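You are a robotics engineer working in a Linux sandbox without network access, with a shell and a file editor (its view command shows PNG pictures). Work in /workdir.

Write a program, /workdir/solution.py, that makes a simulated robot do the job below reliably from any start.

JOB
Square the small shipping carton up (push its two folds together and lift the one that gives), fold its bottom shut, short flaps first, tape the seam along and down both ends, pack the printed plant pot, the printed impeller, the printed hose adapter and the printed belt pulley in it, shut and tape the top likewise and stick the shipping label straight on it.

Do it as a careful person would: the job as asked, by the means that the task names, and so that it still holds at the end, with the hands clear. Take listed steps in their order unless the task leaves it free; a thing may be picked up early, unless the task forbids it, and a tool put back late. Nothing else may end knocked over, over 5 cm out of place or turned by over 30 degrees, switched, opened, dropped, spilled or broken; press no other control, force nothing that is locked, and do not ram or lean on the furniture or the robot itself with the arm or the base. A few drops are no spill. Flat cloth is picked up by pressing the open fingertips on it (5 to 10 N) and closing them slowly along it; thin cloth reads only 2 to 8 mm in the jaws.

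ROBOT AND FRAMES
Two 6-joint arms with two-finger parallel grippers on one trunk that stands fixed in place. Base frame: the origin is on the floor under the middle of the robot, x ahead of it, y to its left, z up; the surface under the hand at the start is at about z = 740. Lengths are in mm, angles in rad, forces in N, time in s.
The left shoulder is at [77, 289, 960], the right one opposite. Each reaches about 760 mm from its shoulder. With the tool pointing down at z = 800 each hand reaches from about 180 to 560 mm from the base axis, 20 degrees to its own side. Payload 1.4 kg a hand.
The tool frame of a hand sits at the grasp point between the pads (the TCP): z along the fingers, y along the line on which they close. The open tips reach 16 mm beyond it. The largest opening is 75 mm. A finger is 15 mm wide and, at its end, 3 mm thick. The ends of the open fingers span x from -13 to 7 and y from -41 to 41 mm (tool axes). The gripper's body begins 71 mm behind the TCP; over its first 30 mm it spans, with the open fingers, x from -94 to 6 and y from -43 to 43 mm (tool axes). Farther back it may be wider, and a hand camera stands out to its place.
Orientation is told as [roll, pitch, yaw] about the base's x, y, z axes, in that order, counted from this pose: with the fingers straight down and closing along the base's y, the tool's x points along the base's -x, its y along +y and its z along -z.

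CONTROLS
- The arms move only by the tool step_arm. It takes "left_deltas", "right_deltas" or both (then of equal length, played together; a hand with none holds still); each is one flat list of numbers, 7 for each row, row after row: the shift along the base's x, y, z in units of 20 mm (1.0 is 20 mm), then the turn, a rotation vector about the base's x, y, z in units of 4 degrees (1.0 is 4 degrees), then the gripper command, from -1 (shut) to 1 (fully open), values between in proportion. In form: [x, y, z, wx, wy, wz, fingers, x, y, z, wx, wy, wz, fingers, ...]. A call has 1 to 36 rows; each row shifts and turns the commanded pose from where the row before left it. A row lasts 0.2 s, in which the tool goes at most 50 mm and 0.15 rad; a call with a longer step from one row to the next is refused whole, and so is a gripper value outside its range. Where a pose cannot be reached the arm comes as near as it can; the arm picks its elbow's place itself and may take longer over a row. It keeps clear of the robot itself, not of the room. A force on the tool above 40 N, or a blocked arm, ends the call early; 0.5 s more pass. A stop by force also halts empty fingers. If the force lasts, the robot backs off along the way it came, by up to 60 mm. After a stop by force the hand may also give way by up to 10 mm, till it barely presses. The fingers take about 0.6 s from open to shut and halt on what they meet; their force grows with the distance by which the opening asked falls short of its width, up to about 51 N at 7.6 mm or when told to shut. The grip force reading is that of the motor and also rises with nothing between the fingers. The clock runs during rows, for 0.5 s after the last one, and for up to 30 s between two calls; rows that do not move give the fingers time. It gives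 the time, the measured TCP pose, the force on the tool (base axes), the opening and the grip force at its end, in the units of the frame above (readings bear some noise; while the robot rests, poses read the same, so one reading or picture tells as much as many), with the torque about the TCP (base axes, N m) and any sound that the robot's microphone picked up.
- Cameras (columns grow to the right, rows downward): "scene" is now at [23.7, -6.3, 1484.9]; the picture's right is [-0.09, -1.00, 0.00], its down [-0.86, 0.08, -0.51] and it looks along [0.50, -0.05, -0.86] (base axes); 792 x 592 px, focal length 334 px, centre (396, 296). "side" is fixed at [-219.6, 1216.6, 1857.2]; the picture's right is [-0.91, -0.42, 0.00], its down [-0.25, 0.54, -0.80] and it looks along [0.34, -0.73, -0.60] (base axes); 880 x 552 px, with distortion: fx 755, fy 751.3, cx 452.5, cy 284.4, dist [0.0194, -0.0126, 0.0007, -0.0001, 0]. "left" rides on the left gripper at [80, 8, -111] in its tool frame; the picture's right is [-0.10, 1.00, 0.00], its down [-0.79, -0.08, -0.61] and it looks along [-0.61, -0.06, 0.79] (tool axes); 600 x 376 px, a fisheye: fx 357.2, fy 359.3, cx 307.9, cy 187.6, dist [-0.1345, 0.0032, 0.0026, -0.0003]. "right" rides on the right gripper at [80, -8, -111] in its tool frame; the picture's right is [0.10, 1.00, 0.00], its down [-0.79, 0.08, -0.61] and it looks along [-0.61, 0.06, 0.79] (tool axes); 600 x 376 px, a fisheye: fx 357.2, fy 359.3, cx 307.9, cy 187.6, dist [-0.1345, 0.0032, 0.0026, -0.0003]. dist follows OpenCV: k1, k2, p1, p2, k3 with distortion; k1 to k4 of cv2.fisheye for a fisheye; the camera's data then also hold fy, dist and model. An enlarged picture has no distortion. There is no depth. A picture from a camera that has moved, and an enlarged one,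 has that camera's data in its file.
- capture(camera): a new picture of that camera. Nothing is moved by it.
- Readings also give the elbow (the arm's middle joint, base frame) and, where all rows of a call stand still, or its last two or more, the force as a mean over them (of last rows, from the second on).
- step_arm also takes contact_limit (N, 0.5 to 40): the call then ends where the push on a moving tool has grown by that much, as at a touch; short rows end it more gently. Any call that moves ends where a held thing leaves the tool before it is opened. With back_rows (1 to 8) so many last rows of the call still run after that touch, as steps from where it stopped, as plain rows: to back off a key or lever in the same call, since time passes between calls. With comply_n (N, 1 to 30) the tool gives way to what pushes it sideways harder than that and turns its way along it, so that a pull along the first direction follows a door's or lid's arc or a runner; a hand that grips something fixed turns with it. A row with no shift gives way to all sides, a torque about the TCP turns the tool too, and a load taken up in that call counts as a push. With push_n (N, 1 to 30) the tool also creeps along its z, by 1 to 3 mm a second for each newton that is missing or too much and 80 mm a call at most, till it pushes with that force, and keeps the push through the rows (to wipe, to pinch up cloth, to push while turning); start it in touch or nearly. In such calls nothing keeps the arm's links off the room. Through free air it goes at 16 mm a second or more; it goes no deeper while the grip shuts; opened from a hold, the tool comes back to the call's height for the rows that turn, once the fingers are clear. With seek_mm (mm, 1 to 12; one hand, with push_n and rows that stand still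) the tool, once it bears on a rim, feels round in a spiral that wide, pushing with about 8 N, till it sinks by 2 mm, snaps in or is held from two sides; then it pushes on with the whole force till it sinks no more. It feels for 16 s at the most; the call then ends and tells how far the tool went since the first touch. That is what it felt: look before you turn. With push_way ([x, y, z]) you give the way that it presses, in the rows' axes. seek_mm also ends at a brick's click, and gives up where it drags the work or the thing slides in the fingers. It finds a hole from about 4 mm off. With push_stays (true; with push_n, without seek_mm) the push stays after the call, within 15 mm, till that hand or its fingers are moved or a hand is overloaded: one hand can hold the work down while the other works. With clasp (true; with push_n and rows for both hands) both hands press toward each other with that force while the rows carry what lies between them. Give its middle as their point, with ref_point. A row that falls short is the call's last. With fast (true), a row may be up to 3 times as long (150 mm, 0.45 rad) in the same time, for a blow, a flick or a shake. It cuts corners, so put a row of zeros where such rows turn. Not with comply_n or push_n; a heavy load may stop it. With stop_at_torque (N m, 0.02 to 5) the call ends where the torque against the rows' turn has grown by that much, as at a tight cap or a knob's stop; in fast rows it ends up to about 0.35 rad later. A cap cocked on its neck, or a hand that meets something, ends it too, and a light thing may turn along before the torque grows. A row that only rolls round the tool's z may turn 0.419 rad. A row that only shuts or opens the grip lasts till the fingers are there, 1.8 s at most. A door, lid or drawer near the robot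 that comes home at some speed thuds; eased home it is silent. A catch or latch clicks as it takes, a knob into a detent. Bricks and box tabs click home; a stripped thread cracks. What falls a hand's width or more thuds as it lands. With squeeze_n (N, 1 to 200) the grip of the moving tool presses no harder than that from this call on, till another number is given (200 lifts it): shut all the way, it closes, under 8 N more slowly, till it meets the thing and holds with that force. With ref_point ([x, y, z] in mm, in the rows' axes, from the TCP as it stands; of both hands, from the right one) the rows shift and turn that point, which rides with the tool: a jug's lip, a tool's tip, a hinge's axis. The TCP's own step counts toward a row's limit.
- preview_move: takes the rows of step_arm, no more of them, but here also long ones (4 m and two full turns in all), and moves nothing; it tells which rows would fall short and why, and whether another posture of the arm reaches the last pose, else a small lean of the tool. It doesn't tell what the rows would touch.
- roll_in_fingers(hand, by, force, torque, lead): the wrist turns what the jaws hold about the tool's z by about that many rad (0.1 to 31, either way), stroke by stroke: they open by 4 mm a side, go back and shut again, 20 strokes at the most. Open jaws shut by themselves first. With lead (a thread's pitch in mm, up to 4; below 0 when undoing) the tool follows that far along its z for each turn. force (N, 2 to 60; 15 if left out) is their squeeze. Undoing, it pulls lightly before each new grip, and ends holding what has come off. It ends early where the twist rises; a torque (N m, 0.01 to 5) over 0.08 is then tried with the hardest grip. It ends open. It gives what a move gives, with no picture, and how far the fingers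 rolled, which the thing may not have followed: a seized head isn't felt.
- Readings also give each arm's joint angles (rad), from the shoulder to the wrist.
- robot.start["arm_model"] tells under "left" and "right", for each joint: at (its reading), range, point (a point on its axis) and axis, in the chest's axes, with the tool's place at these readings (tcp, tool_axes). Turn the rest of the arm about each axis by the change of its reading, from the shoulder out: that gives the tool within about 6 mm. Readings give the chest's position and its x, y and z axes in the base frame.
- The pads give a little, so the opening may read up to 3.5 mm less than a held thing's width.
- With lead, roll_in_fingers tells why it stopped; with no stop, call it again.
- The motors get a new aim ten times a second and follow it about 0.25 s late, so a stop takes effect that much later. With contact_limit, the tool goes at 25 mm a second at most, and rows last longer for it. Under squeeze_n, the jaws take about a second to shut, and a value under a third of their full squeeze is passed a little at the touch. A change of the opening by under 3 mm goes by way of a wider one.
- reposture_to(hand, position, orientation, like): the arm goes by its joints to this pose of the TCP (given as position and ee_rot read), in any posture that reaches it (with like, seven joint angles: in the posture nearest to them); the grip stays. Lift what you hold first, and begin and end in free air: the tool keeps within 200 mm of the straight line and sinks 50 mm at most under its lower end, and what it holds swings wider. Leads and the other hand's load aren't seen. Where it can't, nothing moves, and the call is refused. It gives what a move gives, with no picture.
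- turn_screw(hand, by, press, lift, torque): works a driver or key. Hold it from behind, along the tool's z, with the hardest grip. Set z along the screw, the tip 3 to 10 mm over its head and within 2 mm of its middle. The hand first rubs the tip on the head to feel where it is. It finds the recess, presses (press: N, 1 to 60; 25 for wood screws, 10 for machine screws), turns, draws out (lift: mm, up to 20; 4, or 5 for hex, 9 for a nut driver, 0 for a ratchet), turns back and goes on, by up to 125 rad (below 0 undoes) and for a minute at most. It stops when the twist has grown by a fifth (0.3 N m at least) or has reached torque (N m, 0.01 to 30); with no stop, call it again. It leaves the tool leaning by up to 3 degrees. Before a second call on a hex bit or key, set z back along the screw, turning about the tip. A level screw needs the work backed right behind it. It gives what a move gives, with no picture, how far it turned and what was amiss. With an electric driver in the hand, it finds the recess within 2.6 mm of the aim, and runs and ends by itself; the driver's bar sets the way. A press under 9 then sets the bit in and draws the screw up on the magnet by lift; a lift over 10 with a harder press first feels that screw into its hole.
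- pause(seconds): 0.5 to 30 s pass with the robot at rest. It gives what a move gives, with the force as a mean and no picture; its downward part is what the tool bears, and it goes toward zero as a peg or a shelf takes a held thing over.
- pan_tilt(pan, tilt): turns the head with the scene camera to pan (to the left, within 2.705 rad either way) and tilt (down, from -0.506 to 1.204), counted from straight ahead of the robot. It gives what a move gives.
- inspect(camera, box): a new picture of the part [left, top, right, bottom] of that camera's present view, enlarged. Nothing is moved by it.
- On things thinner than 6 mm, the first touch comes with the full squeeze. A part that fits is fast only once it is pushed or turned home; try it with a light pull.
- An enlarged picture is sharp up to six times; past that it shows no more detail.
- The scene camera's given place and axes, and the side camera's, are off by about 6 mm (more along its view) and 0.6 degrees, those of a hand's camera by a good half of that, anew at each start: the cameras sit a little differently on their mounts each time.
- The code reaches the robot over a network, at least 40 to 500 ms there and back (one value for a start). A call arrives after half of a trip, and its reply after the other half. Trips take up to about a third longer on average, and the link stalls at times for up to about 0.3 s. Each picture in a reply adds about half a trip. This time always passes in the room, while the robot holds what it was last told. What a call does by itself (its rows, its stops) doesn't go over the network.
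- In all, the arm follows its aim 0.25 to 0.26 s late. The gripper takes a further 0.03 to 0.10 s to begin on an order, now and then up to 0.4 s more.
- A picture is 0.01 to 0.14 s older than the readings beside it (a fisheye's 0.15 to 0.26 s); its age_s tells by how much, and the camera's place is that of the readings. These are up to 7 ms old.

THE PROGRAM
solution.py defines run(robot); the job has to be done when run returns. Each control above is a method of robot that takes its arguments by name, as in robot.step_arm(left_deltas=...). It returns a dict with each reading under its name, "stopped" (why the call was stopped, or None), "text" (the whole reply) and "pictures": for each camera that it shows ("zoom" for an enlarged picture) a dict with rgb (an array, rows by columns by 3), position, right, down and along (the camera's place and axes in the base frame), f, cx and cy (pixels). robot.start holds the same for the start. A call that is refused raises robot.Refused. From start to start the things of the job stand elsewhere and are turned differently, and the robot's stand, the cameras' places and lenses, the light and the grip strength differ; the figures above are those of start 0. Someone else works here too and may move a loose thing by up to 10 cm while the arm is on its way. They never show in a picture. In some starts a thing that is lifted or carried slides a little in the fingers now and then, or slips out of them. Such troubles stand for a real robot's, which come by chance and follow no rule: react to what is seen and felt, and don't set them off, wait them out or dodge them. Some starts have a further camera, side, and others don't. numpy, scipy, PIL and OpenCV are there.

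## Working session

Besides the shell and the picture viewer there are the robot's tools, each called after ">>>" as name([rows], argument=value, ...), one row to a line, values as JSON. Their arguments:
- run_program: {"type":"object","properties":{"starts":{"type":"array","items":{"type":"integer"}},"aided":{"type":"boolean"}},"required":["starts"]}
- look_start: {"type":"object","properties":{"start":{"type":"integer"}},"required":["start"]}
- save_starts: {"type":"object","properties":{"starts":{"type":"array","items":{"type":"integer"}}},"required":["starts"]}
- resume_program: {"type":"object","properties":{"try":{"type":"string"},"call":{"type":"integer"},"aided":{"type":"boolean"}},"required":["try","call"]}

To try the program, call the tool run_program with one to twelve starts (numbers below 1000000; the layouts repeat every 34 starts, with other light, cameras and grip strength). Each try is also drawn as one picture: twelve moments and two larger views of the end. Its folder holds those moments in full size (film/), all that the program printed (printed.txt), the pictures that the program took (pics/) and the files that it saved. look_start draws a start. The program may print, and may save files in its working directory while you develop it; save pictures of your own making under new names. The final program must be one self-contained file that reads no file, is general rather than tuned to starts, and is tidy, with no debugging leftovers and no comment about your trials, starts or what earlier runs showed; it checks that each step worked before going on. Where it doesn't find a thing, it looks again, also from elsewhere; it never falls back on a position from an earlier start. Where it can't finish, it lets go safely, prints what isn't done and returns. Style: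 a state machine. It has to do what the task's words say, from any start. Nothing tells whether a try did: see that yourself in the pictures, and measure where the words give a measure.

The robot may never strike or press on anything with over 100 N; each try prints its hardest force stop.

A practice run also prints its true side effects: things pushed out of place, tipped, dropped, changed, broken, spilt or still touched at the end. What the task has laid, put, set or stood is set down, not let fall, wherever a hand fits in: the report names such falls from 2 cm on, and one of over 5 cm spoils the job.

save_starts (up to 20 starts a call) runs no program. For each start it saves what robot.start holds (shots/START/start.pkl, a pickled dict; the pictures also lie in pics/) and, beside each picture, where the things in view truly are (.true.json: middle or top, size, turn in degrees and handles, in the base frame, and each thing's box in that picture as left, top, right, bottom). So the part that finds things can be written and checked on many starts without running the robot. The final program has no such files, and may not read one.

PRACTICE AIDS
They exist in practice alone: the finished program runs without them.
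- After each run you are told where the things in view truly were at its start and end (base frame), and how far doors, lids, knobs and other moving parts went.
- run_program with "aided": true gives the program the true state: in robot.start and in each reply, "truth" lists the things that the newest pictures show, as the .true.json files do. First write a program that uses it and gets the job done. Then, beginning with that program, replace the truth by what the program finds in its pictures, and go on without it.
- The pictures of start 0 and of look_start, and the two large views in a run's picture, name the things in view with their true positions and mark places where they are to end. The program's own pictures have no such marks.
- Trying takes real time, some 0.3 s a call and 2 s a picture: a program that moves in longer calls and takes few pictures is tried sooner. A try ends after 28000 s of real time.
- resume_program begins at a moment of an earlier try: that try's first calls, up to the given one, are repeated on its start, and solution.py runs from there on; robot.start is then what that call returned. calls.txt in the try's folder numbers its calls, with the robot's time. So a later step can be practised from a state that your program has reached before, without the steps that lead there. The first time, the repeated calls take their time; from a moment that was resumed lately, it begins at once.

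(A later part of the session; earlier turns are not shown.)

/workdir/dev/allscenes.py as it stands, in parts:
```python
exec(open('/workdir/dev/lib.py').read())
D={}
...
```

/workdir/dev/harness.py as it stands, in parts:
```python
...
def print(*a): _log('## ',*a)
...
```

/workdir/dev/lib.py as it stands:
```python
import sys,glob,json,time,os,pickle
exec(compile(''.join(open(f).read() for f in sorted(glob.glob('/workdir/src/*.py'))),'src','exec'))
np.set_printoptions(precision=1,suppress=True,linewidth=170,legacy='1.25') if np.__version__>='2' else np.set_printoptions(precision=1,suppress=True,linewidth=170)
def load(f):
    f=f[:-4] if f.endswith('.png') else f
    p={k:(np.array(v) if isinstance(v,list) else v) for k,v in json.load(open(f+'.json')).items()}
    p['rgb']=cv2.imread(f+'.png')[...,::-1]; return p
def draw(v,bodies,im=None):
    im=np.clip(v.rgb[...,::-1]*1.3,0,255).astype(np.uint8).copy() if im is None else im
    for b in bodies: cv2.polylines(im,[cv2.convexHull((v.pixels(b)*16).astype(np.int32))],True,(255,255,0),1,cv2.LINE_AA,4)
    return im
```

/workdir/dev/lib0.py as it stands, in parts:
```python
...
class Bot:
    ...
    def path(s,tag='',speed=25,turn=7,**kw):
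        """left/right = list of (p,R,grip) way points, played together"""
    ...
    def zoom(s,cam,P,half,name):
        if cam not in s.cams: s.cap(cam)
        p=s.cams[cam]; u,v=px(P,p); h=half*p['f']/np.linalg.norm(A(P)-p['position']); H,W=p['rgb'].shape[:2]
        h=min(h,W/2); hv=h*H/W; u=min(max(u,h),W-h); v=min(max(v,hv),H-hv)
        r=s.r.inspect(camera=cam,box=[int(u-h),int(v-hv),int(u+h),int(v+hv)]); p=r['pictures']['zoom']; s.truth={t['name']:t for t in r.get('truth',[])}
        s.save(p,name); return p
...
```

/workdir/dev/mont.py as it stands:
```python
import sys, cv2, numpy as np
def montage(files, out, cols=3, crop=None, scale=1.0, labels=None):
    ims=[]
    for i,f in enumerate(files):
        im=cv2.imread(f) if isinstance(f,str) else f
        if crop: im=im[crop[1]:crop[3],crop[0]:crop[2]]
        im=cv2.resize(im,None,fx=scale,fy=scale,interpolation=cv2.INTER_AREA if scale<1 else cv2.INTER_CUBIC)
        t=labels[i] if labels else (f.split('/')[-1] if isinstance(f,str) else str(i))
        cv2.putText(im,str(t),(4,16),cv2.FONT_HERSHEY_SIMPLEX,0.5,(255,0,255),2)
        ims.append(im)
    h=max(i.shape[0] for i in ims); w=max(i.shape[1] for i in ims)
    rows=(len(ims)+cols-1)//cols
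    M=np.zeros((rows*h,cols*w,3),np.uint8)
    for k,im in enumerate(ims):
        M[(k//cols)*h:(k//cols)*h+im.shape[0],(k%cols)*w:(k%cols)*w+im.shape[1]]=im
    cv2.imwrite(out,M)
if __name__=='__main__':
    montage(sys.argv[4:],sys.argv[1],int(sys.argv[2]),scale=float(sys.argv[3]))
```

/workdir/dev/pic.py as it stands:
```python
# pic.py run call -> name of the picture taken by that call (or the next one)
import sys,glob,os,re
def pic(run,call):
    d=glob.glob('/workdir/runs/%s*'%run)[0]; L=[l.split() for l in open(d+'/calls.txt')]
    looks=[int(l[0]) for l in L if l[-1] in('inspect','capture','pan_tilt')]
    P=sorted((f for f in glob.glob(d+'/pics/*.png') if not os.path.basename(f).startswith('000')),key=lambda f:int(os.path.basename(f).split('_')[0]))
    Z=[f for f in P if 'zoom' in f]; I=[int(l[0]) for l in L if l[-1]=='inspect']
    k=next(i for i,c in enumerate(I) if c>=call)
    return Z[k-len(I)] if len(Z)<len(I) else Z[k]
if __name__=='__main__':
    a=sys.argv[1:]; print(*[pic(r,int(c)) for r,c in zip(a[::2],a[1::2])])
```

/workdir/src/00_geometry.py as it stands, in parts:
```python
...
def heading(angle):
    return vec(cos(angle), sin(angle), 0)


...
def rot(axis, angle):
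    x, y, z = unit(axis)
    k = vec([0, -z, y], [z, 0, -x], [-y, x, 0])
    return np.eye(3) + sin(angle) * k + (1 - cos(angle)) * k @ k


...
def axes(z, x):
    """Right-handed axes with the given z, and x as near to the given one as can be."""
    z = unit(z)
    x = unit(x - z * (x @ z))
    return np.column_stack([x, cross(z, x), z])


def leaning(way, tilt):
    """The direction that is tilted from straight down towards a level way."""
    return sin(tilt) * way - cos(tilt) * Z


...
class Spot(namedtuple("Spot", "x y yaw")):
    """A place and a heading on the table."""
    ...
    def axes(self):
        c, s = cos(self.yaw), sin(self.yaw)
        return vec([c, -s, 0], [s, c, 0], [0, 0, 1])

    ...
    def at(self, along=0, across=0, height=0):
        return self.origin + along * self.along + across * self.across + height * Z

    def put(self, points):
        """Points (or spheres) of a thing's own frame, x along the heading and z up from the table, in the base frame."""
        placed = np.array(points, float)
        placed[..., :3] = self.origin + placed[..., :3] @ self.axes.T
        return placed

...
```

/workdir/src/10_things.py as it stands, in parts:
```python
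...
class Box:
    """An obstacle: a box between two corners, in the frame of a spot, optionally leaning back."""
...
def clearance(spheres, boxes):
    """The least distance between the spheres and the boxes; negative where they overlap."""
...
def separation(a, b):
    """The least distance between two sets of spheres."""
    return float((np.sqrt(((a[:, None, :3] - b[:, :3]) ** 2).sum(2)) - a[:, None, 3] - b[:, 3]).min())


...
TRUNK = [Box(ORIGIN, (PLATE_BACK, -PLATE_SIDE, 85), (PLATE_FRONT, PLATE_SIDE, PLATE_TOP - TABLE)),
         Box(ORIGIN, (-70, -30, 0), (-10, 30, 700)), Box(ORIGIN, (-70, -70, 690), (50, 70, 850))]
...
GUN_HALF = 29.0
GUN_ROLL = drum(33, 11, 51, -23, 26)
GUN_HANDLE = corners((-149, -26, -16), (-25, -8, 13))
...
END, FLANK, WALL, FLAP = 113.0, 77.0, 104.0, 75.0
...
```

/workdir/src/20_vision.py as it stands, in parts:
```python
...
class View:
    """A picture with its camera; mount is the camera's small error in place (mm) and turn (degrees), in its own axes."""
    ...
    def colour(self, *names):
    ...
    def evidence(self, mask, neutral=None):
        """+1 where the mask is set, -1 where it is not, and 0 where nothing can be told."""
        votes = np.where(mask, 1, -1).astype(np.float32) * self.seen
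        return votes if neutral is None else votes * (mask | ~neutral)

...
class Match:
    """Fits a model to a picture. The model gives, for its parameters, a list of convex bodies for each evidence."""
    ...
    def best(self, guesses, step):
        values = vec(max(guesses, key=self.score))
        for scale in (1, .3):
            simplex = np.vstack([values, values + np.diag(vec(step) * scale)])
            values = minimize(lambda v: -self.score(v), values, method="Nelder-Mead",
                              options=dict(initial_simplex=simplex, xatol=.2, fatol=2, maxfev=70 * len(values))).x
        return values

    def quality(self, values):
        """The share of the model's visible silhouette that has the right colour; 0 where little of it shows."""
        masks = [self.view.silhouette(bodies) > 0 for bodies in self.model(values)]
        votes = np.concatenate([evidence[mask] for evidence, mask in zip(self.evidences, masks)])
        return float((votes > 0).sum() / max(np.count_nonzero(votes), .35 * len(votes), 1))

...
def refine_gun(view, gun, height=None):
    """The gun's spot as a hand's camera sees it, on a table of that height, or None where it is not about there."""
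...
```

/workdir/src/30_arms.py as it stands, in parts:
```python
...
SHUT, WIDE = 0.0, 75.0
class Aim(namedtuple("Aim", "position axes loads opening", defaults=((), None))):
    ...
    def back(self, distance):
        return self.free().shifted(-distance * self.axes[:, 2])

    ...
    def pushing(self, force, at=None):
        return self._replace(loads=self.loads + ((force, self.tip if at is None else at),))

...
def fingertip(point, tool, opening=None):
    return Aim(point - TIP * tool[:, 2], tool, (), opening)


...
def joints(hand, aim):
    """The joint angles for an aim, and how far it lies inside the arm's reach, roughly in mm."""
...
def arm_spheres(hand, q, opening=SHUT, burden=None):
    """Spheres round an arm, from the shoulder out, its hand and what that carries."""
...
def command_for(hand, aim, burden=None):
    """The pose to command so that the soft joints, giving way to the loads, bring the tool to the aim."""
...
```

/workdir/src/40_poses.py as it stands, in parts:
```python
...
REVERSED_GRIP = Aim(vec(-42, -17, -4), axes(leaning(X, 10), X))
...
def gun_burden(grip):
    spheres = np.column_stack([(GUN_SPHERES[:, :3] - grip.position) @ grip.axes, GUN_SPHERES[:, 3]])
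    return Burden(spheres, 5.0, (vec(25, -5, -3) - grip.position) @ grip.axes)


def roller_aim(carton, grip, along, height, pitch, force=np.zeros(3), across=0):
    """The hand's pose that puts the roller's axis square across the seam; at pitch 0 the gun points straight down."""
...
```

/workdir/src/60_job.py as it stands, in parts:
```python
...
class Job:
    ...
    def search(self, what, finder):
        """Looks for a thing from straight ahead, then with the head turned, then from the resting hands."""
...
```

```bash
cd /workdir; f(){ grep -v "resync\|let_go\|draw_back" | sed 's/ in [0-9,-]*//; s/ w[0-9.]*//g; s/ [bflr][btw]=.*//' | cut -c1-170; }; echo 14; sed -n '/^== align/,$p' runs/091_start14/log.txt | f | head -44; grep ^plan runs/091_start14/log.txt; echo 15; sed -n '/^== fetch_gun/,$p' runs/091_start15/log.txt | f | head -16;  grep ^plan runs/091_start15/log.txt
```

```text
14
== align call 79
   > find_flat #80 508,57,102 | 505,58,742 y-78.0 t0
#81 118s slide:342 tra |l 492,128,786 e-1,3,1 F-4,2,1 |r 548,-129,789 e0,0,4 F4,1,1
   > fit_carton #82 506,57,102 [] q0.96 | C 505,58,742 y-78.0 t0
#83 120s slide:344 tou |l 495,126,753 e2,0,11 F-2,1,4 |r 551,-126,762 e4,2,20 F-5,-3,9
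#84 122s slide:344 tou |l 495,126,753 e2,0,10 F-2,0,4 |r 551,-127,764 e4,2,12 F2,0,4
#85 126s slide:350 sli |l 478,50,748 e-6,0,-5 F-3,4,3 |r 474,-214,757 e-10,-4,-7 F10,3,1
#86 128s slide:352 sli |l 482,51,786 e-2,1,-4 F1,1,-3 |r 481,-210,785 e-3,0,-5 F0,0,-2
#87 132s slide:353 tra |l 395,299,1221 e1,-1,1 F1,-2,1 |r 395,-299,1223 e1,1,3 F2,0,3
== align call 87
   > find_flat #88 472,-16,90 | 476,-15,742 y-91.0 t0
== square call 88
#89 137s square:397 tra |l 365,-36,787 e1,-1,2 F-2,4,2
#90 141s square:397 tra |r 562,-32,787 e2,-1,2 F-10,-6,1
   > fit_carton #91 470,-15,90 [] q0.95 | C 476,-15,742 y-91.0 t0
#92 144s pin:380 tou |l 365,-37,750 e1,-1,2 F0,0,2 |r 571,-25,771 e11,5,23 F2,2,5
#93 145s pin:380 tou |l 365,-36,748 e1,-1,8 F-3,2,6 |r 571,-25,773 e11,6,12 F2,2,1
#94 147s pin:382 pin |r 565,-27,767 e5,3,-6 F6,3,6
#95 150s pin:384 pin |l 326,-37,746 e2,-1,3 F-1,3,4
#96 152s pin:386 pin |l 354,-34,741 e-1,2,1 F-5,6,3
#97 155s pin:388 pin |l 353,-32,736 e-1,3,-4 F-3,1,8
#98 159s square:400 squ |l 352,-32,735 e-2,4,-5 F-3,0,13 |r 443,-297,779 e1,1,-1 F-4,0,1
#99 161s square:401 tou |r 445,-296,740 e2,-1,4 F2,-2,3
#100 162s square:401 tou |r 445,-296,739 e2,-1,9 F-1,0,6
#101 163s square:402 squ |r 444,-295,741 e2,-3,-1 F6,-3,-2
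#102 165s square:403 tou |r 443,-277,741 e1,-4,-1 F4,-1,0
#103 166s square:403 tou |r 443,-272,741 e1,-4,-1 F9,-3,-2
#104 167s square:403 tou |r 443,-271,741 e1,-9,-1 F3,-3,0
#106 181s raise_fold:418 rai |l 352,-33,735 e-2,3,-6 F-4,2,12 |r 431,-11,833 e-11,3,-8 F-2,-1,0
#108 194s raise_fold:420 rai |l 352,-32,734 e-2,4,-6 F-2,1,13 |r 442,-201,895 e0,1,-3 F-5,0,-2
#109 197s raise_fold:421 rai |l 329,-27,780 e1,0,-2 F2,-3,-3 |r 445,-227,896 e3,1,-3 F1,1,0
#110 202s raise_fold:422 tra |l 395,302,1218 e1,2,-2 F0,-1,-3 |r 395,-299,1218 e2,1,-2 F1,0,1
== stand_up call 110
   > fit_carton #111 386,-45,122 [] q0.66 | C 492,17,742 y-97.0 t0 
   > find_posture #111 backwards
   > fit_carton #112 492,14,83 [-16.8] q0.95 | C 492,17,742 y-97.0 t0 
   > fit_carton #112 492,16,83 [-14.2] q0.95 | C 492,17,742 y-97.0 t0 
   > fit_carton #112 489,-71,171 [123.7] q0.76 | C 492,17,742 y-97.0 t0 
== align call 112
   > find_flat #113 494,16,83 | 492,17,742 y-97.0 t0
#114 208s slide:342 tra |l 502,89,787 e0,4,2 F4,-1,0 |r 472,-173,787 e2,-1,2 F-3,-1,1
   > fit_carton #115 493,15,83 [] q0.95 | C 492,17,742 y-97.0 t0
#116 210s slide:344 tou |l 505,87,754 e2,2,12 F-2,2,5 |r 472,-172,754 e3,0,12 F-2,-1,7
#117 213s slide:350 sli |l 473,55,748 e-11,5,-6 F-2,4,4 |r 488,-212,757 e4,-2,3 F-2,2,6
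plan 484,-20,90 432,0,90 476,-60,135 542,-450,-100 bench 346,394,0 board 744,82,-9 mount [-1.1 -1.1 13.1  0.3 -1.  -0.1]
15
== fetch_gun call 82
   > find_gun #83 592,-306,10 | None
   > find_gun #84 595,-306,10 | None
#85 122s reach_roun:243 tra |r 522,-334,821 e0,3,5 F-10,1,1
   > refine_gun #87 596,-310,10 from 595,-306,10 | 594,-306,769 y10.0 t0
#88 125s reach_roun:256 rea |r 525,-339,771 e1,0,5 F0,1,1
#89 127s reach_roun:257 tou |r 525,-339,761 e2,0,5 F1,-1,1
#90 128s reach_roun:257 tou |r 524,-340,755 e1,-1,3 F-4,0,1
#91 129s reach_roun:257 tou |r 526,-340,749 e2,-1,4 F-2,0,2
#92 130s reach_roun:257 tou |r 526,-341,745 e2,-1,6 F1,1,6
#93 131s reach_roun:257 tou |r 526,-340,745 e2,0,10 F-1,1,4
#94 132s reach_roun:258 rea |r 518,-339,750 e-5,0,-8 F1,1,-2
   > refine_gun #96 568,-309,12 from 596,-310,10 | 594,-306,769 y10.0 t0
#97 135s reach_roun:261 rea |r 521,-339,810 e-3,1,-6 F-4,1,-1
##  fetch_gun: the tape gunas not under the hand
== recover call 97
plan 470,20,90 394,20,90 446,-80,135 530,-417,-107 bench 298,442,0 board 738,-14,2 mount [ 5.  -2.7  5.9 -0.   0.   0.8]
```

```bash
cd /workdir; cat > /tmp/a.py <<'E'
import re,glob
for d in sorted(glob.glob('/workdir/runs/087_*')+glob.glob('/workdir/runs/091_*')):
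    L=open(d+'/log.txt').read().split('\n')
    for i,l in enumerate(L):
        if l.startswith('== square call'):
            j=next((k for k in range(i+1,len(L)) if L[k].startswith('==')),len(L))
            S=L[i:j]; g=lambda l,h:(lambda m:m and [int(x) for x in m.groups()])(re.search(r'\|%s (-?\d+),(-?\d+),(-?\d+)'%h,l))
            T=[l for l in S if re.search(r'pin:\d+ tou',l)]; P=[l for l in S if re.search(r'pin:\d+ pin \|l',l)]
            fit=next((l for l in S if 'fit_carton' in l),''); C=re.search(r'C (\d+)',fit)
            nxt=[re.search(r'\[(-?[\d.]+)\] q([\d.]+)',l) for l in L[j:j+7]]; nxt=[(float(m[2]),float(m[1])) for m in nxt if m]
            R=[l for l in S if re.search(r'square:\d+ tou',l)]
            if T and P: print(d[14:],'up l%d r%d'%(g(T[-1],'l')[2]-740,g(T[-1],'r')[2]-740),'z',[g(l,'l')[2]-740 for l in P],'in',C and g(P[-1],'l')[0]-int(C[1])+127,'rtab',R and g(R[-1],'r')[2]-740,'->',nxt and max(nxt)[1], [l[:60] for l in S if l.startswith('##')])
E
python3 /tmp/a.py
```

```text
087_start13 up l23 r14 z [21, 13, 11] in -12 rtab -1 -> 81.6 []
087_start2 up l14 r13 z [12, 9, 4] in 9 rtab 0 -> 85.6 []
087_start22 up l9 r28 z [5, 2, 1] in 10 rtab 3 -> 91.3 []
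087_start5 up l13 r18 z [12, 6, 2] in -1 rtab 3 -> 91.4 []
087_start9 up l16 r25 z [13, 10, 7] in 8 rtab 0 -> 91.4 []
091_start0 up l17 r5 z [15, 8, 6] in -5 rtab 0 -> 91.5 []
091_start10 up l22 r1 z [19, 15, 12] in 4 rtab 0 -> 76.4 []
091_start11 up l22 r16 z [16, 14, 12] in 1 rtab 3 -> 92.0 []
091_start14 up l8 r33 z [6, 1, -4] in 4 rtab 1 -> -14.2 []
091_start14 up l9 r33 z [6, 3, -4] in 4 rtab 1 -> -16.4 []
091_start16 up l15 r23 z [12, 8, 6] in 5 rtab 3 -> 91.6 []
091_start17 up l19 r20 z [15, 11, 9] in None rtab 0 -> 92.0 []
091_start2 up l14 r12 z [11, 7, 5] in 12 rtab -1 -> 91.6 []
091_start22 up l9 r28 z [6, 3, 0] in 11 rtab 4 -> 91.8 []
091_start3 up l6 r22 z [2, -1, -4] in 9 rtab 4 -> 91.8 []
091_start4 up l10 r15 z [9, 5, 1] in None rtab 0 -> 83.0 []
091_start8 up l19 r20 z [17, 11, 9] in 1 rtab 2 -> 91.9 []
```

```bash
cd /workdir; f(){ grep -v "resync\|let_go\|draw_back" | sed 's/ in [0-9,-]*//; s/ w[0-9.]*//g; s/ [bflr][btw]=.*//' | cut -c1-170; }; grep "^== \|^## " runs/091_start14/log.txt | tail -22 | tr '\n' ';'; echo; grep "refine_gun\|^## " runs/091_start15/log.txt | head -14; a=$(python3 dev/pic.py 091_start15 87 091_start15 96); python3 dev/mont.py view/a.png 2 0.8 $a
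```

```text
== survey call 0;== make_room call 8;== fetch_gun call 56;== align call 79;== align call 87;== square call 88;== stand_up call 110;== align call 112;== align call 119;== square call 120;== stand_up call 144;== align call 146;== align call 154;##  Not done: square the carton up; fold its bottom shut; tape its bottom; pack the parts; fold its top shut; tape its top; stick the label on;== end done;
   > refine_gun #87 596,-310,10 from 595,-306,10 | 594,-306,769 y10.0 t0
   > refine_gun #96 568,-309,12 from 596,-310,10 | 594,-306,769 y10.0 t0
##  fetch_gun: the tape gun was not under the hand
   > refine_gun #108 597,-310,10 from 595,-306,10 | 594,-306,769 y10.0 t0
   > refine_gun #116 568,-309,12 from 597,-310,10 | 594,-306,769 y10.0 t0
##  fetch_gun: the tape gun was not under the hand
   > refine_gun #128 596,-309,11 from 595,-306,10 | 594,-306,769 y10.0 t0
   > refine_gun #137 568,-308,12 from 596,-309,11 | 594,-306,769 y10.0 t0
##  fetch_gun: the tape gun was not under the hand
   > refine_gun #149 596,-309,10 from 595,-306,10 | 594,-306,769 y10.0 t0
   > refine_gun #157 569,-309,12 from 596,-309,10 | 594,-306,769 y10.0 t0
##  fetch_gun: the tape gun was not under the hand
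```

View /workdir/view/a.png

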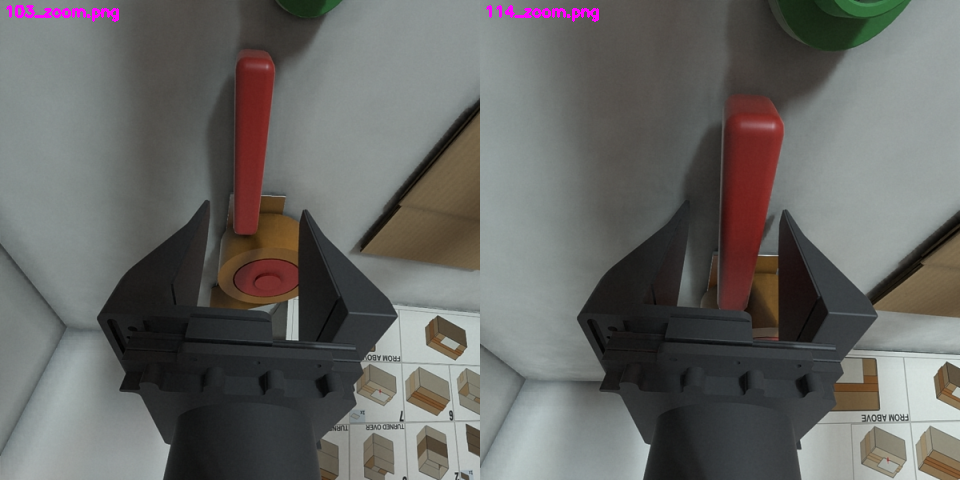

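```bash
cd /workdir; sed -n '/^class Match/,/^def find_mount/p' src/20_vision.py; sed -n '/^def refine_gun/,/^def refine_grip/p' src/20_vision.py;  sed -n '/^def refine_part/,/^def find_board/p' src/20_vision.py; sed -n '/    def evidence/,/    def blobs/p' src/20_vision.py; cat > /tmp/a.py <<'E'
exec(open('/workdir/dev/lib.py').read())
ims=[]
for n in (103,114):
    view=View(load('/workdir/runs/091_start15/pics/%d_zoom.png'%n))
    colours = view.rgb[::4, ::4].reshape(-1, 3); plain = colours[(colours.min(1) > .72 * colours.max(1)) & (colours.max(1) > 70)]; view.white=np.median(plain,0)
    for h in (None,1,-5,-10,-15): print(n,h,refine_gun(view,Spot(596,-310,10),h))
    ims.append(draw(view,[Spot(594,-306,10).put(GUN_HANDLE+GUN_HALF*Z)]))
    if n==114: ims.append(draw(view,[Spot(568,-309,12).put(GUN_HANDLE+(GUN_HALF+1)*Z)]))
cv2.imwrite('/workdir/view/a.png',cv2.resize(np.hstack(ims),None,fx=.7,fy=.7))
E
python3 /tmp/a.py
```

```text
class Match:
    """Fits a model to a picture. The model gives, for its parameters, a list of convex bodies for each evidence."""

    def __init__(self, view, model, *evidences):
        self.view, self.model, self.evidences = view, model, evidences

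    def score(self, values):
        return sum(cv2.mean(evidence, mask)[0] * cv2.countNonZero(mask)
                   for evidence, mask in zip(self.evidences, map(self.view.silhouette, self.model(values))))

    def best(self, guesses, step):
        values = vec(max(guesses, key=self.score))
        for scale in (1, .3):
            simplex = np.vstack([values, values + np.diag(vec(step) * scale)])
            values = minimize(lambda v: -self.score(v), values, method="Nelder-Mead",
                              options=dict(initial_simplex=simplex, xatol=.2, fatol=2, maxfev=70 * len(values))).x
        return values

    def quality(self, values):
        """The share of the model's visible silhouette that has the right colour; 0 where little of it shows."""
        masks = [self.view.silhouette(bodies) > 0 for bodies in self.model(values)]
        votes = np.concatenate([evidence[mask] for evidence, mask in zip(self.evidences, masks)])
        return float((votes > 0).sum() / max(np.count_nonzero(votes), .35 * len(votes), 1))

    def spill(self, values):
        """The share of a rim round the silhouette that has the model's colour too."""
        mask = self.view.silhouette(self.model(values)[0])
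        width = max(3, int(.2 * math.sqrt(mask.sum())))
        rim = cv2.dilate(mask, np.ones((2 * width + 1,) * 2, np.uint8)) > cv2.dilate(mask, np.ones((3, 3), np.uint8))
        return float((self.evidences[0][rim] > 0).mean()) if rim.any() else 1.0


def find_mount(pictures):
def refine_gun(view, gun, height=None):
    """The gun's spot as a hand's camera sees it, on a table of that height, or None where it is not about there."""
    def model(v):
        return [[Spot(*v).put(body + (GUN_HALF + (height or 0)) * Z)] for body in (GUN_ROLL, GUN_HANDLE)]

    hand = view.colour("black", "slate")
    match = Match(view, model, view.evidence(view.colour("card", "red"), hand), view.evidence(view.colour("red"), hand))
    values = match.best([(gun.x + x, gun.y + y, gun.yaw) for x in (-12, 0, 12) for y in (-12, 0, 12)], (6, 6, 3))
    return Spot(*values) if match.quality(values) > .6 else None


def refine_grip(view, tool, grip):
def refine_part(view, part, spot, height=None):
    """A part's spot as a hand's camera sees it, or None where it is not about there.

    How far off it is follows from its size, which tells less at a low angle, from the table's height, which may have
    been felt, and from where it was seen before.
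    """
    match = part_match(view, part, view.colour(part.colour))
    values = match.best([(spot.x + x, spot.y + y, z) for x in range(-30, 31, 15) for y in range(-30, 31, 15) for z in (-8, 8, 24)], (6, 6, 6))
    if match.quality(values) < .85 or match.spill(values) > .15:
        return None
    ray = values + (TABLE + part_size(part)[1] / 2) * Z - view.position
    expected, doubts = (vec(spot.x, spot.y, 0), vec(25, 25, 9)) if height is None else (vec(spot.x, spot.y, height), vec(7, 7, 4))
    stretch = ray / doubts ** 2 @ (expected - values) / (ray / doubts ** 2 @ ray + (unit(ray)[2] / .02) ** 2)
    return Spot(*(values + stretch * ray)[:2], 0)


def find_board(view, bench):
    def evidence(self, mask, neutral=None):
        """+1 where the mask is set, -1 where it is not, and 0 where nothing can be told."""
        votes = np.where(mask, 1, -1).astype(np.float32) * self.seen
        return votes if neutral is None else votes * (mask | ~neutral)

    def blobs(self, mask, z, least_area):
103 None Spot(x=596.550668906682, y=-309.72794003688114, yaw=10.407975430174105)
103 1 Spot(x=595.9465987981391, y=-309.5992582543571, yaw=10.51962091999385)
103 -5 Spot(x=597.4436127168163, y=-309.58314108770776, yaw=10.300417754937085)
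103 -10 Spot(x=598.5396629601521, y=-309.6187321895076, yaw=10.218605427237833)
103 -15 Spot(x=599.8019461666804, y=-310.3984475350371, yaw=9.641633948647158)
114 None Spot(x=572.0815890143481, y=-307.26589741648155, yaw=11.928281399746055)
114 1 Spot(x=569.832947618343, y=-308.5211919956256, yaw=11.623924749524067)
114 -5 Spot(x=578.0240509175942, y=-306.29942841585387, yaw=11.711037272386093)
114 -10 Spot(x=579.4500200662249, y=-306.6695329365086, yaw=11.397408178797615)
114 -15 Spot(x=583.7925628299354, y=-305.8832189819023, yaw=11.311894649000628)
```

View /workdir/view/a.png

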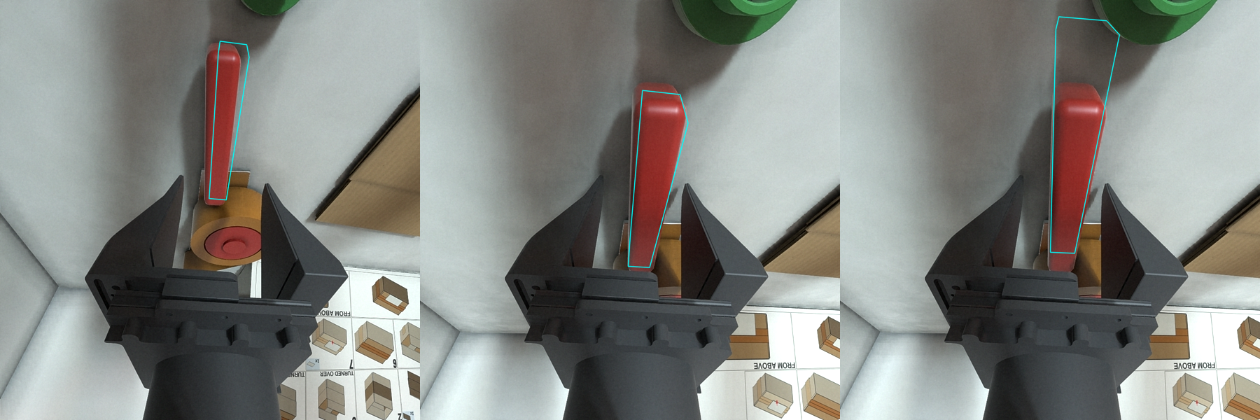

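```bash
cd /workdir; cat > /tmp/a.py <<'E'
exec(open('/workdir/dev/lib.py').read())
sys.path.insert(0,'/workdir/dev'); from pic import pic
import re
from multiprocessing import Pool
def rg(view, gun, height, mode):
    def model(v):
        return [[Spot(*v).put(body + (GUN_HALF + (height or 0)) * Z)] for body in (GUN_ROLL, GUN_HANDLE)]
    hand = view.colour("black", "slate")
    roll=view.evidence(view.colour("card", "red"), hand) if mode==0 else view.evidence(view.colour("card"), hand|view.colour("red"))
    match = Match(view, model, roll, view.evidence(view.colour("red"), hand))
    values = match.best([(gun.x + x, gun.y + y, gun.yaw) for x in (-12, 0, 12) for y in (-12, 0, 12)], (6, 6, 3))
    return Spot(*values),match.quality(values)
jobs=[]
for d in sorted(glob.glob('/workdir/runs/091_*')):
    for m in list(re.finditer(r'refine_gun #(\d+) (\S+) from (\S+) \| (\S+) y(\S+)',open(d+'/log.txt').read()))[:4]:
        jobs.append((os.path.basename(d),int(m[1]),[int(x) for x in m[3].split(',')],[int(x) for x in m[4].split(',')][:2]+[float(m[5])]))
def do(j):
    d,n,g,t=j; view=View(load(pic(d+'/'*0 if False else d,n) if False else PIC(d,n)))
    colours = view.rgb[::4, ::4].reshape(-1, 3); plain = colours[(colours.min(1) > .72 * colours.max(1)) & (colours.max(1) > 70)]; view.white=np.median(plain,0)
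    T=Spot(*t); o='%s %d'%(d[9:],n)
    for mode in (0,1):
        s,q=rg(view,Spot(*g),None,mode); o+=' | %4d %4d %4.1f q%.2f'%(*((s.origin-T.origin)@T.axes)[:2],s.yaw-T.yaw,q)
    return o
def PIC(d,n):
    d='/workdir/runs/'+d; I=[int(l.split()[0]) for l in open(d+'/calls.txt') if l.split()[-1]=='inspect']
    Z_=sorted(glob.glob(d+'/pics/*zoom.png'),key=lambda f:int(os.path.basename(f).split('_')[0])); return Z_[I.index(n)]
with Pool(4) as p: print('\n'.join(p.map(do,jobs)))
E
python3 /tmp/a.py
```

```text
0 37 |   -7   -2 -3.3 q0.96 |   -7   -2 -3.3 q0.95
0 46 |    0    1 -2.6 q0.95 |    0    1 -2.6 q0.94
0 208 |    2   -8 -2.7 q0.99 |    2   -8 -2.7 q0.97
0 216 |   -1   -5 -3.1 q0.99 |   -1   -5 -3.0 q0.98
10 61 |  -17   -2 -1.8 q0.89 |  -13   -2 -1.8 q0.87
10 64 |   -1   -2 -1.7 q0.89 |   -1   -2 -1.7 q0.87
10 75 |  -14   -3 -2.1 q0.86 |    0   -2 -1.7 q0.89
10 78 |   -1   -3 -1.8 q0.88 |    0   -3 -1.8 q0.87
11 84 |   -2   -2 -0.8 q0.98 |   -2   -2 -0.9 q0.98
11 93 |   -1   -1  0.0 q0.97 |   -1   -1  0.1 q0.97
11 191 |    1   -1  0.0 q0.99 |    1   -1  0.1 q0.98
11 200 |    2   -1 -1.0 q0.99 |    2   -1 -1.0 q0.97
14 61 |    7  -10 -4.6 q0.97 |    7  -10 -4.6 q0.96
14 69 |    1   -7 -3.2 q0.83 |    1   -7 -3.2 q0.83
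14 169 |    4    9 -3.1 q0.95 |    5    9 -3.2 q0.94
14 177 |    3    1 -3.7 q0.75 |    3    1 -3.7 q0.75
15 87 |    1   -3  0.4 q0.98 |    1   -3  0.5 q0.98
15 96 |  -21    2  1.9 q0.94 |   -4    3  2.2 q0.96
15 108 |    1   -3  0.5 q0.98 |    2   -3  0.5 q0.98
15 116 |  -18    2  1.8 q0.95 |  -11    2  1.9 q0.95
16 61 |    6  -12 -3.1 q0.98 |    6  -12 -3.1 q0.98
16 70 |    8  -13 -3.7 q0.87 |    8  -13 -3.7 q0.87
17 61 |    0   -5 -1.4 q0.98 |    0   -5 -1.4 q0.97
17 70 |   -1   -3 -0.9 q0.93 |   -1   -3 -0.9 q0.92
2 37 |   -4    0  0.7 q0.99 |   -4   -1  0.7 q0.98
2 46 |    0    3  2.2 q0.98 |    0    3  1.9 q0.97
2 141 |    1    4  1.6 q0.99 |    1    4  1.6 q0.97
2 150 |    2    3  1.4 q0.98 |    2    3  1.4 q0.96
22 89 |    8   -4 -0.0 q0.97 |    8   -4 -0.0 q0.97
22 97 |    9   -4 -1.4 q0.82 |    9   -4 -1.2 q0.80
3 57 |    3    0  0.9 q0.98 |    3    1  1.2 q0.98
3 65 |   -1    1  1.7 q0.87 |   -1    1  1.6 q0.86
4 85 |   -5    0  0.2 q0.95 |   -5    0 -0.0 q0.94
4 94 |   -7    1  1.0 q0.91 |   -7    1  0.9 q0.90
4 191 |    6   -3  0.1 q0.99 |    7   -3  0.1 q0.97
4 199 |    6   -2 -0.6 q0.98 |    6   -2 -0.6 q0.96
8 62 |   -6   -1  0.6 q0.99 |   -6   -1  0.5 q0.98
8 71 |   -7    1  1.9 q0.98 |   -7    1  1.7 q0.98
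8 160 |    3    0  0.3 q0.99 |    3    1  0.5 q0.97
8 170 |    1    0  1.4 q0.99 |    1    0  1.2 q0.97
```

```bash
cd /workdir; f(){ grep -v "resync" | sed 's/ in [0-9,-]*//; s/ w[0-9][0-9.]*//g; s/ [bflr][btw]=.*//' | cut -c1-190; }; echo 16; grep "^== \|^## " runs/091_start16/log.txt | cut -c1-90| tr '\n' ';'; echo; awk '/^== square_again/{n++} n==1' runs/091_start16/log.txt | f | head -12; echo 11; awk '/^== tape/{n++} n==1' runs/091_start11/log.txt | f | tail -32
```

```text
16
== survey call 0;== make_room call 8;== fetch_gun call 56;== align call 81;== align call 88;== square call 89;##  square: the move ended early: stopped in row 10 (right hand): the arm was blocked (han;== recover call 95;== align call 102;== square call 103;== stand_up call 124;== stand_up call 140;== square_again call 142;##  square_again: the move ended early: a pose was out of reach;== recover call 145;== stand_up call 152;== square_again call 154;##  square_again: the move ended early: a pose was out of reach;== recover call 156;== stand_up call 163;== square_again call 165;##  square_again: the move ended early: a pose was out of reach;== recover call 167;== stand_up call 174;== stopped;
== square_again call 142
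   > fit_carton #143 426,52,68 [63.7] q0.98 | C 424,51,742 y-112.0 t0
   > fit_carton #143 426,52,68 [63.8] q0.98 | C 424,51,742 y-112.0 t0
   > fit_carton #143 426,53,68 [63.6] q0.98 | C 424,51,742 y-112.0 t0
   ! left hand out of reach, approached as far as the arm can: row 10 (row 10: the arm would meet the robot's body; short by 10.0 mm and 0.035 rad)
#145 278s square_aga:439 tra |l 287,97,780 e0,0,0 F1,-1,5 |r 311,-159,864 e0,0,0 F-1,-1,-1
##  square_again: the move ended early: a pose was out of reach
== recover call 145
   ! left hand out of reach, approached as far as the arm can: row 1 (row 1: the arm would meet the robot's body; short by 10.0 mm and 0.0 rad)
#147 281s draw_back:118 dra |l 287,97,780 e0,0,0 F0,0,1
#148 283s draw_back:118 dra |r 308,-162,915 e-1,0,-4 F1,0,-2
#149 291s let_go:104 tra |l 392,300,1219 e-2,0,-1 F-3,-3,-6
11
#227 522s draw_back:118 dra |l 436,-2,938 e-25,20,-40 F-10,5,-3
   ! right hand out of reach, approached as far as the arm can: row 4 (row 4: the arm would meet the other arm; short by 11.0 mm and 0.0 rad)
#228 524s draw_back:118 dra |r 274,143,1038 e0,0,0 F0,0,-6
   ! right hand out of reach, approached as far as the arm can: row 1 (row 1: the arm would meet the other arm; short by 21.0 mm and 0.035 rad)
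#229 525s lay_gun:325 tra |r 276,139,1048 e0,0,0 F-1,4,-5
##  recover: the move ended early: a pose was out of reach
== recover call 229
   ! left hand out of reach, approached as far as the arm can: row 1 (row 1: the arm would meet the other arm; short by 11.0 mm and 0.035 rad)
#231 529s draw_back:118 dra |l 436,-2,937 e0,0,0 F-2,2,-1
   ! right hand out of reach, approached as far as the arm can: row 1 (row 1: the arm would meet the other arm; short by 9.0 mm and 0.017 rad)
#232 530s draw_back:118 dra |r 275,140,1048 e0,0,0 F1,1,-5
   ! right hand out of reach, approached as far as the arm can: row 1 (row 1: the arm would meet the other arm; short by 31.0 mm and 0.052 rad)
#233 531s lay_gun:325 tra |r 275,140,1048 e0,0,0 F0,1,-4
##  recover: the move ended early: a pose was out of reach
== recover call 233
   ! left hand out of reach, approached as far as the arm can: row 5 (row 5: the arm would meet the other arm; short by 6.0 mm and 0.0 rad)
#235 536s draw_back:118 dra |l 433,3,984 e0,0,0 F-5,2,-3
   ! right hand out of reach, approached as far as the arm can: row 1 (row 1: the arm would meet the other arm; short by 9.0 mm and 0.017 rad)
#236 537s draw_back:118 dra |r 275,140,1048 e0,0,0 F1,1,-5
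   ! right hand out of reach, approached as far as the arm can: row 1 (row 1: the arm would meet the other arm; short by 32.0 mm and 0.052 rad)
#237 538s lay_gun:325 tra |r 275,140,1049 e0,0,0 F1,1,-5
##  recover: the move ended early: a pose was out of reach
== recover call 237
   ! left hand out of reach, approached as far as the arm can: row 3 (row 3: the arm would meet the other arm; short by 11.0 mm and 0.0 rad)
#239 542s draw_back:118 dra |l 433,8,1001 e0,0,0 F-3,2,-2
   ! right hand out of reach, approached as far as the arm can: row 1 (row 1: the arm would meet the other arm; short by 9.0 mm and 0.017 rad)
#240 543s draw_back:118 dra |r 275,140,1049 e0,0,0 F0,1,-4
   ! right hand out of reach, approached as far as the arm can: row 1 (row 1: the arm would meet the other arm; short by 32.0 mm and 0.052 rad)
#241 545s lay_gun:325 tra |r 275,140,1049 e0,0,0 F0,1,-5
##  recover: the move ended early: a pose was out of reach
== recover call 241
== stopped
```

```bash
cd /workdir; f(){ grep -v "resync" | sed 's/ in [0-9,-]*//; s/ w[0-9][0-9.]*//g; s/ [bflr][btw]=.*//' | cut -c1-190; }; echo 11; awk '/^== tape/{n++} n==1' runs/091_start11/log.txt | f | grep -v "reach_rou" | head -32 | tail -26; echo 10;  awk '/^== tape/{n++} n==1' runs/091_start10/log.txt | f | grep -v "reach_rou" | sed -n '18,44p'
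```

```text
11
#203 445s take_gun:316 fin |r 402,-461,755 e1,1,1 F-1,0,0
#204 448s take_gun:321 tak |r 399,-460,829 e-1,1,1 F2,0,-9
#205 454s tape:669 tra |r 623,-248,1047 e4,1,10 F0,0,-3
   > refine_grip #207 [ 0. -6.  0.]
#208 458s tape:672 tap |r 607,-230,1034 e2,1,1 F-8,1,-8
   ! heard: rip
#209 461s tape:674 pre |l 398,-27,923 e3,6,1 F-2,3,22 |r 596,-221,1037 e-6,4,6 F14,-8,-2
#210 463s tape:674 pre |l 398,-27,923 e3,6,1 F-2,3,21 |r 594,-219,1037 e-1,0,4 F9,-8,-3
   ! heard: rip
#211 465s tape:674 pre |l 398,-27,923 e3,6,1 F-2,4,23 |r 594,-218,1063 e-2,-1,-4 F15,-9,-4
   ! heard: rip
#212 469s tape:675 tap |l 395,-24,920 e1,9,-2 F0,1,20 |r 599,-223,1076 e1,0,6 F-12,2,-8
#213 472s tape:676 tap |r 580,-200,1110 e2,0,4 F8,-1,-1
   ! heard: rip
#214 475s tape:677 pre |r 580,-204,1095 e0,-7,-3 F5,-1,9
   ! heard: rip
#215 479s tape:677 pre |r 549,-162,1099 e20,-15,0 F2,-2,8
#216 483s tape:681 tap |l 369,1,982 e0,4,-8 F-3,2,-4
#217 487s tape:682 tra |l 393,302,1216 e-1,2,-4 F1,-2,2
   ! heard: rip, rip, rip, rip
#218 492s tape:683 pre |r 464,-62,1112 e10,-7,3 F3,-1,8
   ! heard: rip, rip, rip
#219 497s tape:683 pre |r 388,23,1104 e3,-4,2 F0,-4,3
   ! heard: rip
#220 501s tape:683 pre |r 331,88,1071 e2,-10,0 F0,-4,6
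#221 508s tape:685 tap |r 281,149,1018 e1,0,5 F1,2,-1
10
#231 441s tape:676 tap |r 570,-199,1109 e-1,0,4 F7,-1,-1
#232 445s tape:677 pre |r 568,-204,1079 e-12,-8,-16 F-1,0,4
#233 446s tape:677 pre |r 569,-204,1079 e-6,-5,-1 F5,-2,11
   ! heard: snap, rip
#234 449s tape:677 pre |r 539,-164,1081 e17,-15,-2 F2,-2,7
#235 453s tape:681 tap |l 368,-15,985 e0,0,-5 F0,0,-1
#236 456s tape:682 tra |l 392,299,1219 e-2,-1,-1 F0,0,-3
   ! heard: rip, rip, rip, rip
#237 461s tape:683 pre |r 455,-71,1086 e6,-9,-1 F2,0,7
   ! heard: rip, rip, rip
#238 465s tape:683 pre |r 387,4,1080 e7,-7,6 F0,-2,7
#239 469s tape:683 pre |r 331,65,1053 e5,-8,5 F2,-1,10
#240 475s tape:685 tap |r 283,118,1006 e2,-3,9 F0,0,-2
#241 479s tape:686 tra |l 453,-27,957 e0,0,0 F-9,5,-3
#242 481s tape:687 tou |l 460,-47,927 e0,-2,13 F-1,2,3
#243 482s tape:687 tou |l 460,-47,927 e0,-2,10 F-3,3,1
#244 483s tape:689 tap |l 459,-46,925 e0,-2,-2 F4,-3,8
#245 485s tape:690 tap |l 458,-44,922 e-2,0,-5 F2,-1,15 |r 286,115,1002 e0,-2,5 F0,3,-5
#246 488s tape:691 pre |l 458,-43,922 e-2,1,-5 F0,-2,10 |r 296,97,998 e2,-21,8 F-5,0,-3
#247 489s tape:691 pre |l 464,-42,923 e5,2,-4 F4,-4,10 |r 311,80,995 e4,-27,5 F-6,7,-8
##  tape: the roller did not bear on the carton
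== recover call 247
#249 494s draw_back:118 dra |l 460,-38,973 e-1,-1,-3 F-5,3,-4
#250 496s draw_back:118 dra |r 313,57,1041 e2,-5,2 F0,-1,-7
   ! heard: snap
#252 511s lay_gun:325 tra |r 531,-422,828 e4,-1,9 F9,-3,-4
#253 513s lay_gun:326 lay |r 531,-423,773 e4,-2,9 F2,-1,-2
```

```bash
cd /workdir; cat > /tmp/a.py <<'E'
exec(open('/workdir/dev/lib.py').read())
MOST_LEAD=70
from multiprocessing import Pool
import itertools
def steady(c,top,al,ac,az,tilt,roll,F=0):
    way=heading(c.yaw+az); T=axes(leaning(way,tilt),-way)@rot(Z,roll)
    return fingertip(c.at(al,ac,top),T,SHUT).pushing(-F*Z)
B=gun_burden(REVERSED_GRIP)
def rights(c,top,pitch):
    real,cmd,sp=[],[],999
    for al,up,p,F in ((140,-15,pitch,0),(125,-15,pitch,8),(125,-58,pitch-5,8),(141,-50,pitch-5,0)):
        a=roller_aim(c,REVERSED_GRIP,al,top+up,p,-F*c.along-F/4*Z); q,s=joints('right',a); real.append(arm_spheres('right',q,20,B)); 
        q2,s2=joints('right',command_for('right',a,B)); cmd.append(arm_spheres('right',q2,20)); sp=min(sp,s,s2)
    G=np.vstack([r[-len(B.spheres):-3] for r in real])
    return np.vstack(real),np.vstack(cmd),sp,clearance(G,[Box(c,(-END,-FLANK,0),(END,FLANK,top))]),clearance(np.vstack(cmd),TRUNK)
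def ev(c,top,R,*P):
    A=[steady(c,top,*P),steady(c,top+12,*P).back(30)]; Cm=command_for('left',steady(c,top,*P,15))
    J=[joints('left',a) for a in A+[Cm]]; S=[arm_spheres('left',q) for q,_ in J]
    box=[Box(c,(-END,-FLANK,0),(END,FLANK,top))]
    return min(s for _,s in J),separation(np.vstack(S[:2]),R[0]),separation(np.vstack(S),R[1]),clearance(S[0][:22],box)
def best(a):
    c,top,pitch=a; R=rights(c,top,pitch); out=[]
    for P in itertools.product((-10,10,32,55),(25,40),(-186,-202,-218,-234,-250),(30,35,40),(-30,0,30)):
        r=ev(c,top,R,*P); out.append((min(r[0]+5,r[1]+5,r[2],r[3]+10),P,r))
    out.sort(reverse=True); f=lambda o:'%s reach %d real %d cmd %d box %d'%(o[1],*o[2])
    return '%s top %d pitch %d: R reach %d gunbox %d trunk %d | now %s\n      '%(tuple(c),top,pitch,*R[2:],f((0,'',ev(c,top,R,32,40,-202,39,0))))+'\n      '.join(map(f,out[:2]))
with Pool(4) as p: print('\n'.join(p.map(best,[(c,top,pitch) for c in (Spot(446,-80,135),Spot(476,-60,135),Spot(476,-110,135),Spot(446,-60,125)) for top,pitch in ((181,63),(181,72),(108,56))])))
E
time python3 /tmp/a.py; grep -m1 -A1 "^== tape" runs/091_start11/log.txt
```

```text
(446, -80, 135) top 181 pitch 63: R reach 114 gunbox 30 trunk 53 | now  reach 87 real 24 cmd 34 box 51
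      (32, 40, -218, 40, 30) reach 85 real 26 cmd 36 box 73
      (32, 40, -202, 40, 0) reach 91 real 22 cmd 36 box 50
(446, -80, 135) top 181 pitch 72: R reach 99 gunbox 39 trunk 42 | now  reach 87 real 26 cmd 34 box 51
      (32, 40, -202, 40, 30) reach 107 real 29 cmd 40 box 58
      (55, 40, -218, 35, 30) reach 86 real 29 cmd 38 box 79
(446, -80, 135) top 108 pitch 56: R reach 85 gunbox 24 trunk 41 | now  reach 118 real 11 cmd 56 box 51
      (32, 40, -218, 40, -30) reach 83 real 36 cmd 50 box 53
      (-10, 40, -202, 40, 30) reach 99 real 35 cmd 42 box 52
(476, -60, 135) top 181 pitch 63: R reach 129 gunbox 30 trunk 72 | now  reach 72 real 24 cmd 15 box 51
      (55, 40, -218, 40, 0) reach 66 real 20 cmd 20 box 67
      (32, 40, -202, 40, 30) reach 94 real 13 cmd 26 box 58
(476, -60, 135) top 181 pitch 72: R reach 105 gunbox 39 trunk 61 | now  reach 72 real 29 cmd 18 box 51
      (55, 40, -218, 40, 30) reach 86 real 24 cmd 31 box 76
      (32, 40, -202, 40, 30) reach 94 real 29 cmd 27 box 58
(476, -60, 135) top 108 pitch 56: R reach 90 gunbox 24 trunk 49 | now  reach 103 real 11 cmd 43 box 51
      (10, 40, -202, 40, 0) reach 87 real 27 cmd 30 box 36
      (55, 40, -234, 40, 0) reach 59 real 26 cmd 30 box 74
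(476, -110, 135) top 181 pitch 63: R reach 118 gunbox 30 trunk 78 | now  reach 51 real 24 cmd 31 box 51
      (32, 40, -218, 40, 30) reach 50 real 26 cmd 35 box 73
      (32, 40, -202, 40, 0) reach 56 real 22 cmd 34 box 50
(476, -110, 135) top 181 pitch 72: R reach 86 gunbox 39 trunk 65 | now  reach 51 real 36 cmd 33 box 51
      (55, 40, -218, 40, 0) reach 49 real 35 cmd 41 box 67
      (32, 40, -218, 40, 30) reach 50 real 37 cmd 36 box 73
(476, -110, 135) top 108 pitch 56: R reach 71 gunbox 24 trunk 49 | now  reach 79 real 11 cmd 56 box 51
      (32, 40, -218, 40, -30) reach 46 real 36 cmd 49 box 53
      (-10, 40, -202, 40, 30) reach 58 real 35 cmd 36 box 52
(446, -60, 125) top 181 pitch 63: R reach 88 gunbox 30 trunk 67 | now  reach 72 real 6 cmd -21 box 51
      (55, 40, -202, 40, 30) reach 112 real -1 cmd 8 box 69
      (32, 25, -186, 40, 30) reach 119 real -2 cmd 5 box 51
(446, -60, 125) top 181 pitch 72: R reach 81 gunbox 39 trunk 59 | now  reach 72 real 3 cmd -22 box 51
      (55, 25, -202, 40, 30) reach 118 real 2 cmd 6 box 62
      (55, 25, -186, 35, 30) reach 114 real 6 cmd 4 box 72
(446, -60, 125) top 108 pitch 56: R reach 96 gunbox 24 trunk 46 | now  reach 105 real 11 cmd 15 box 51
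      (32, 40, -202, 40, 0) reach 109 real 10 cmd 17 box 50
      (10, 25, -202, 40, 30) reach 117 real 10 cmd 16 box 43
== tape call 185
   > fit_carton #186 451,-80,131 [] q0.97 | C 388,-131,866 y-49.0 t90 in 446,-80,911 bb=90 bt=0 bw=92 fb=90 ft=3 lb=102 lt=0 lw=87 rb=98
real	0m3.821s
user	0m7.199s
sys	0m0.072s
```

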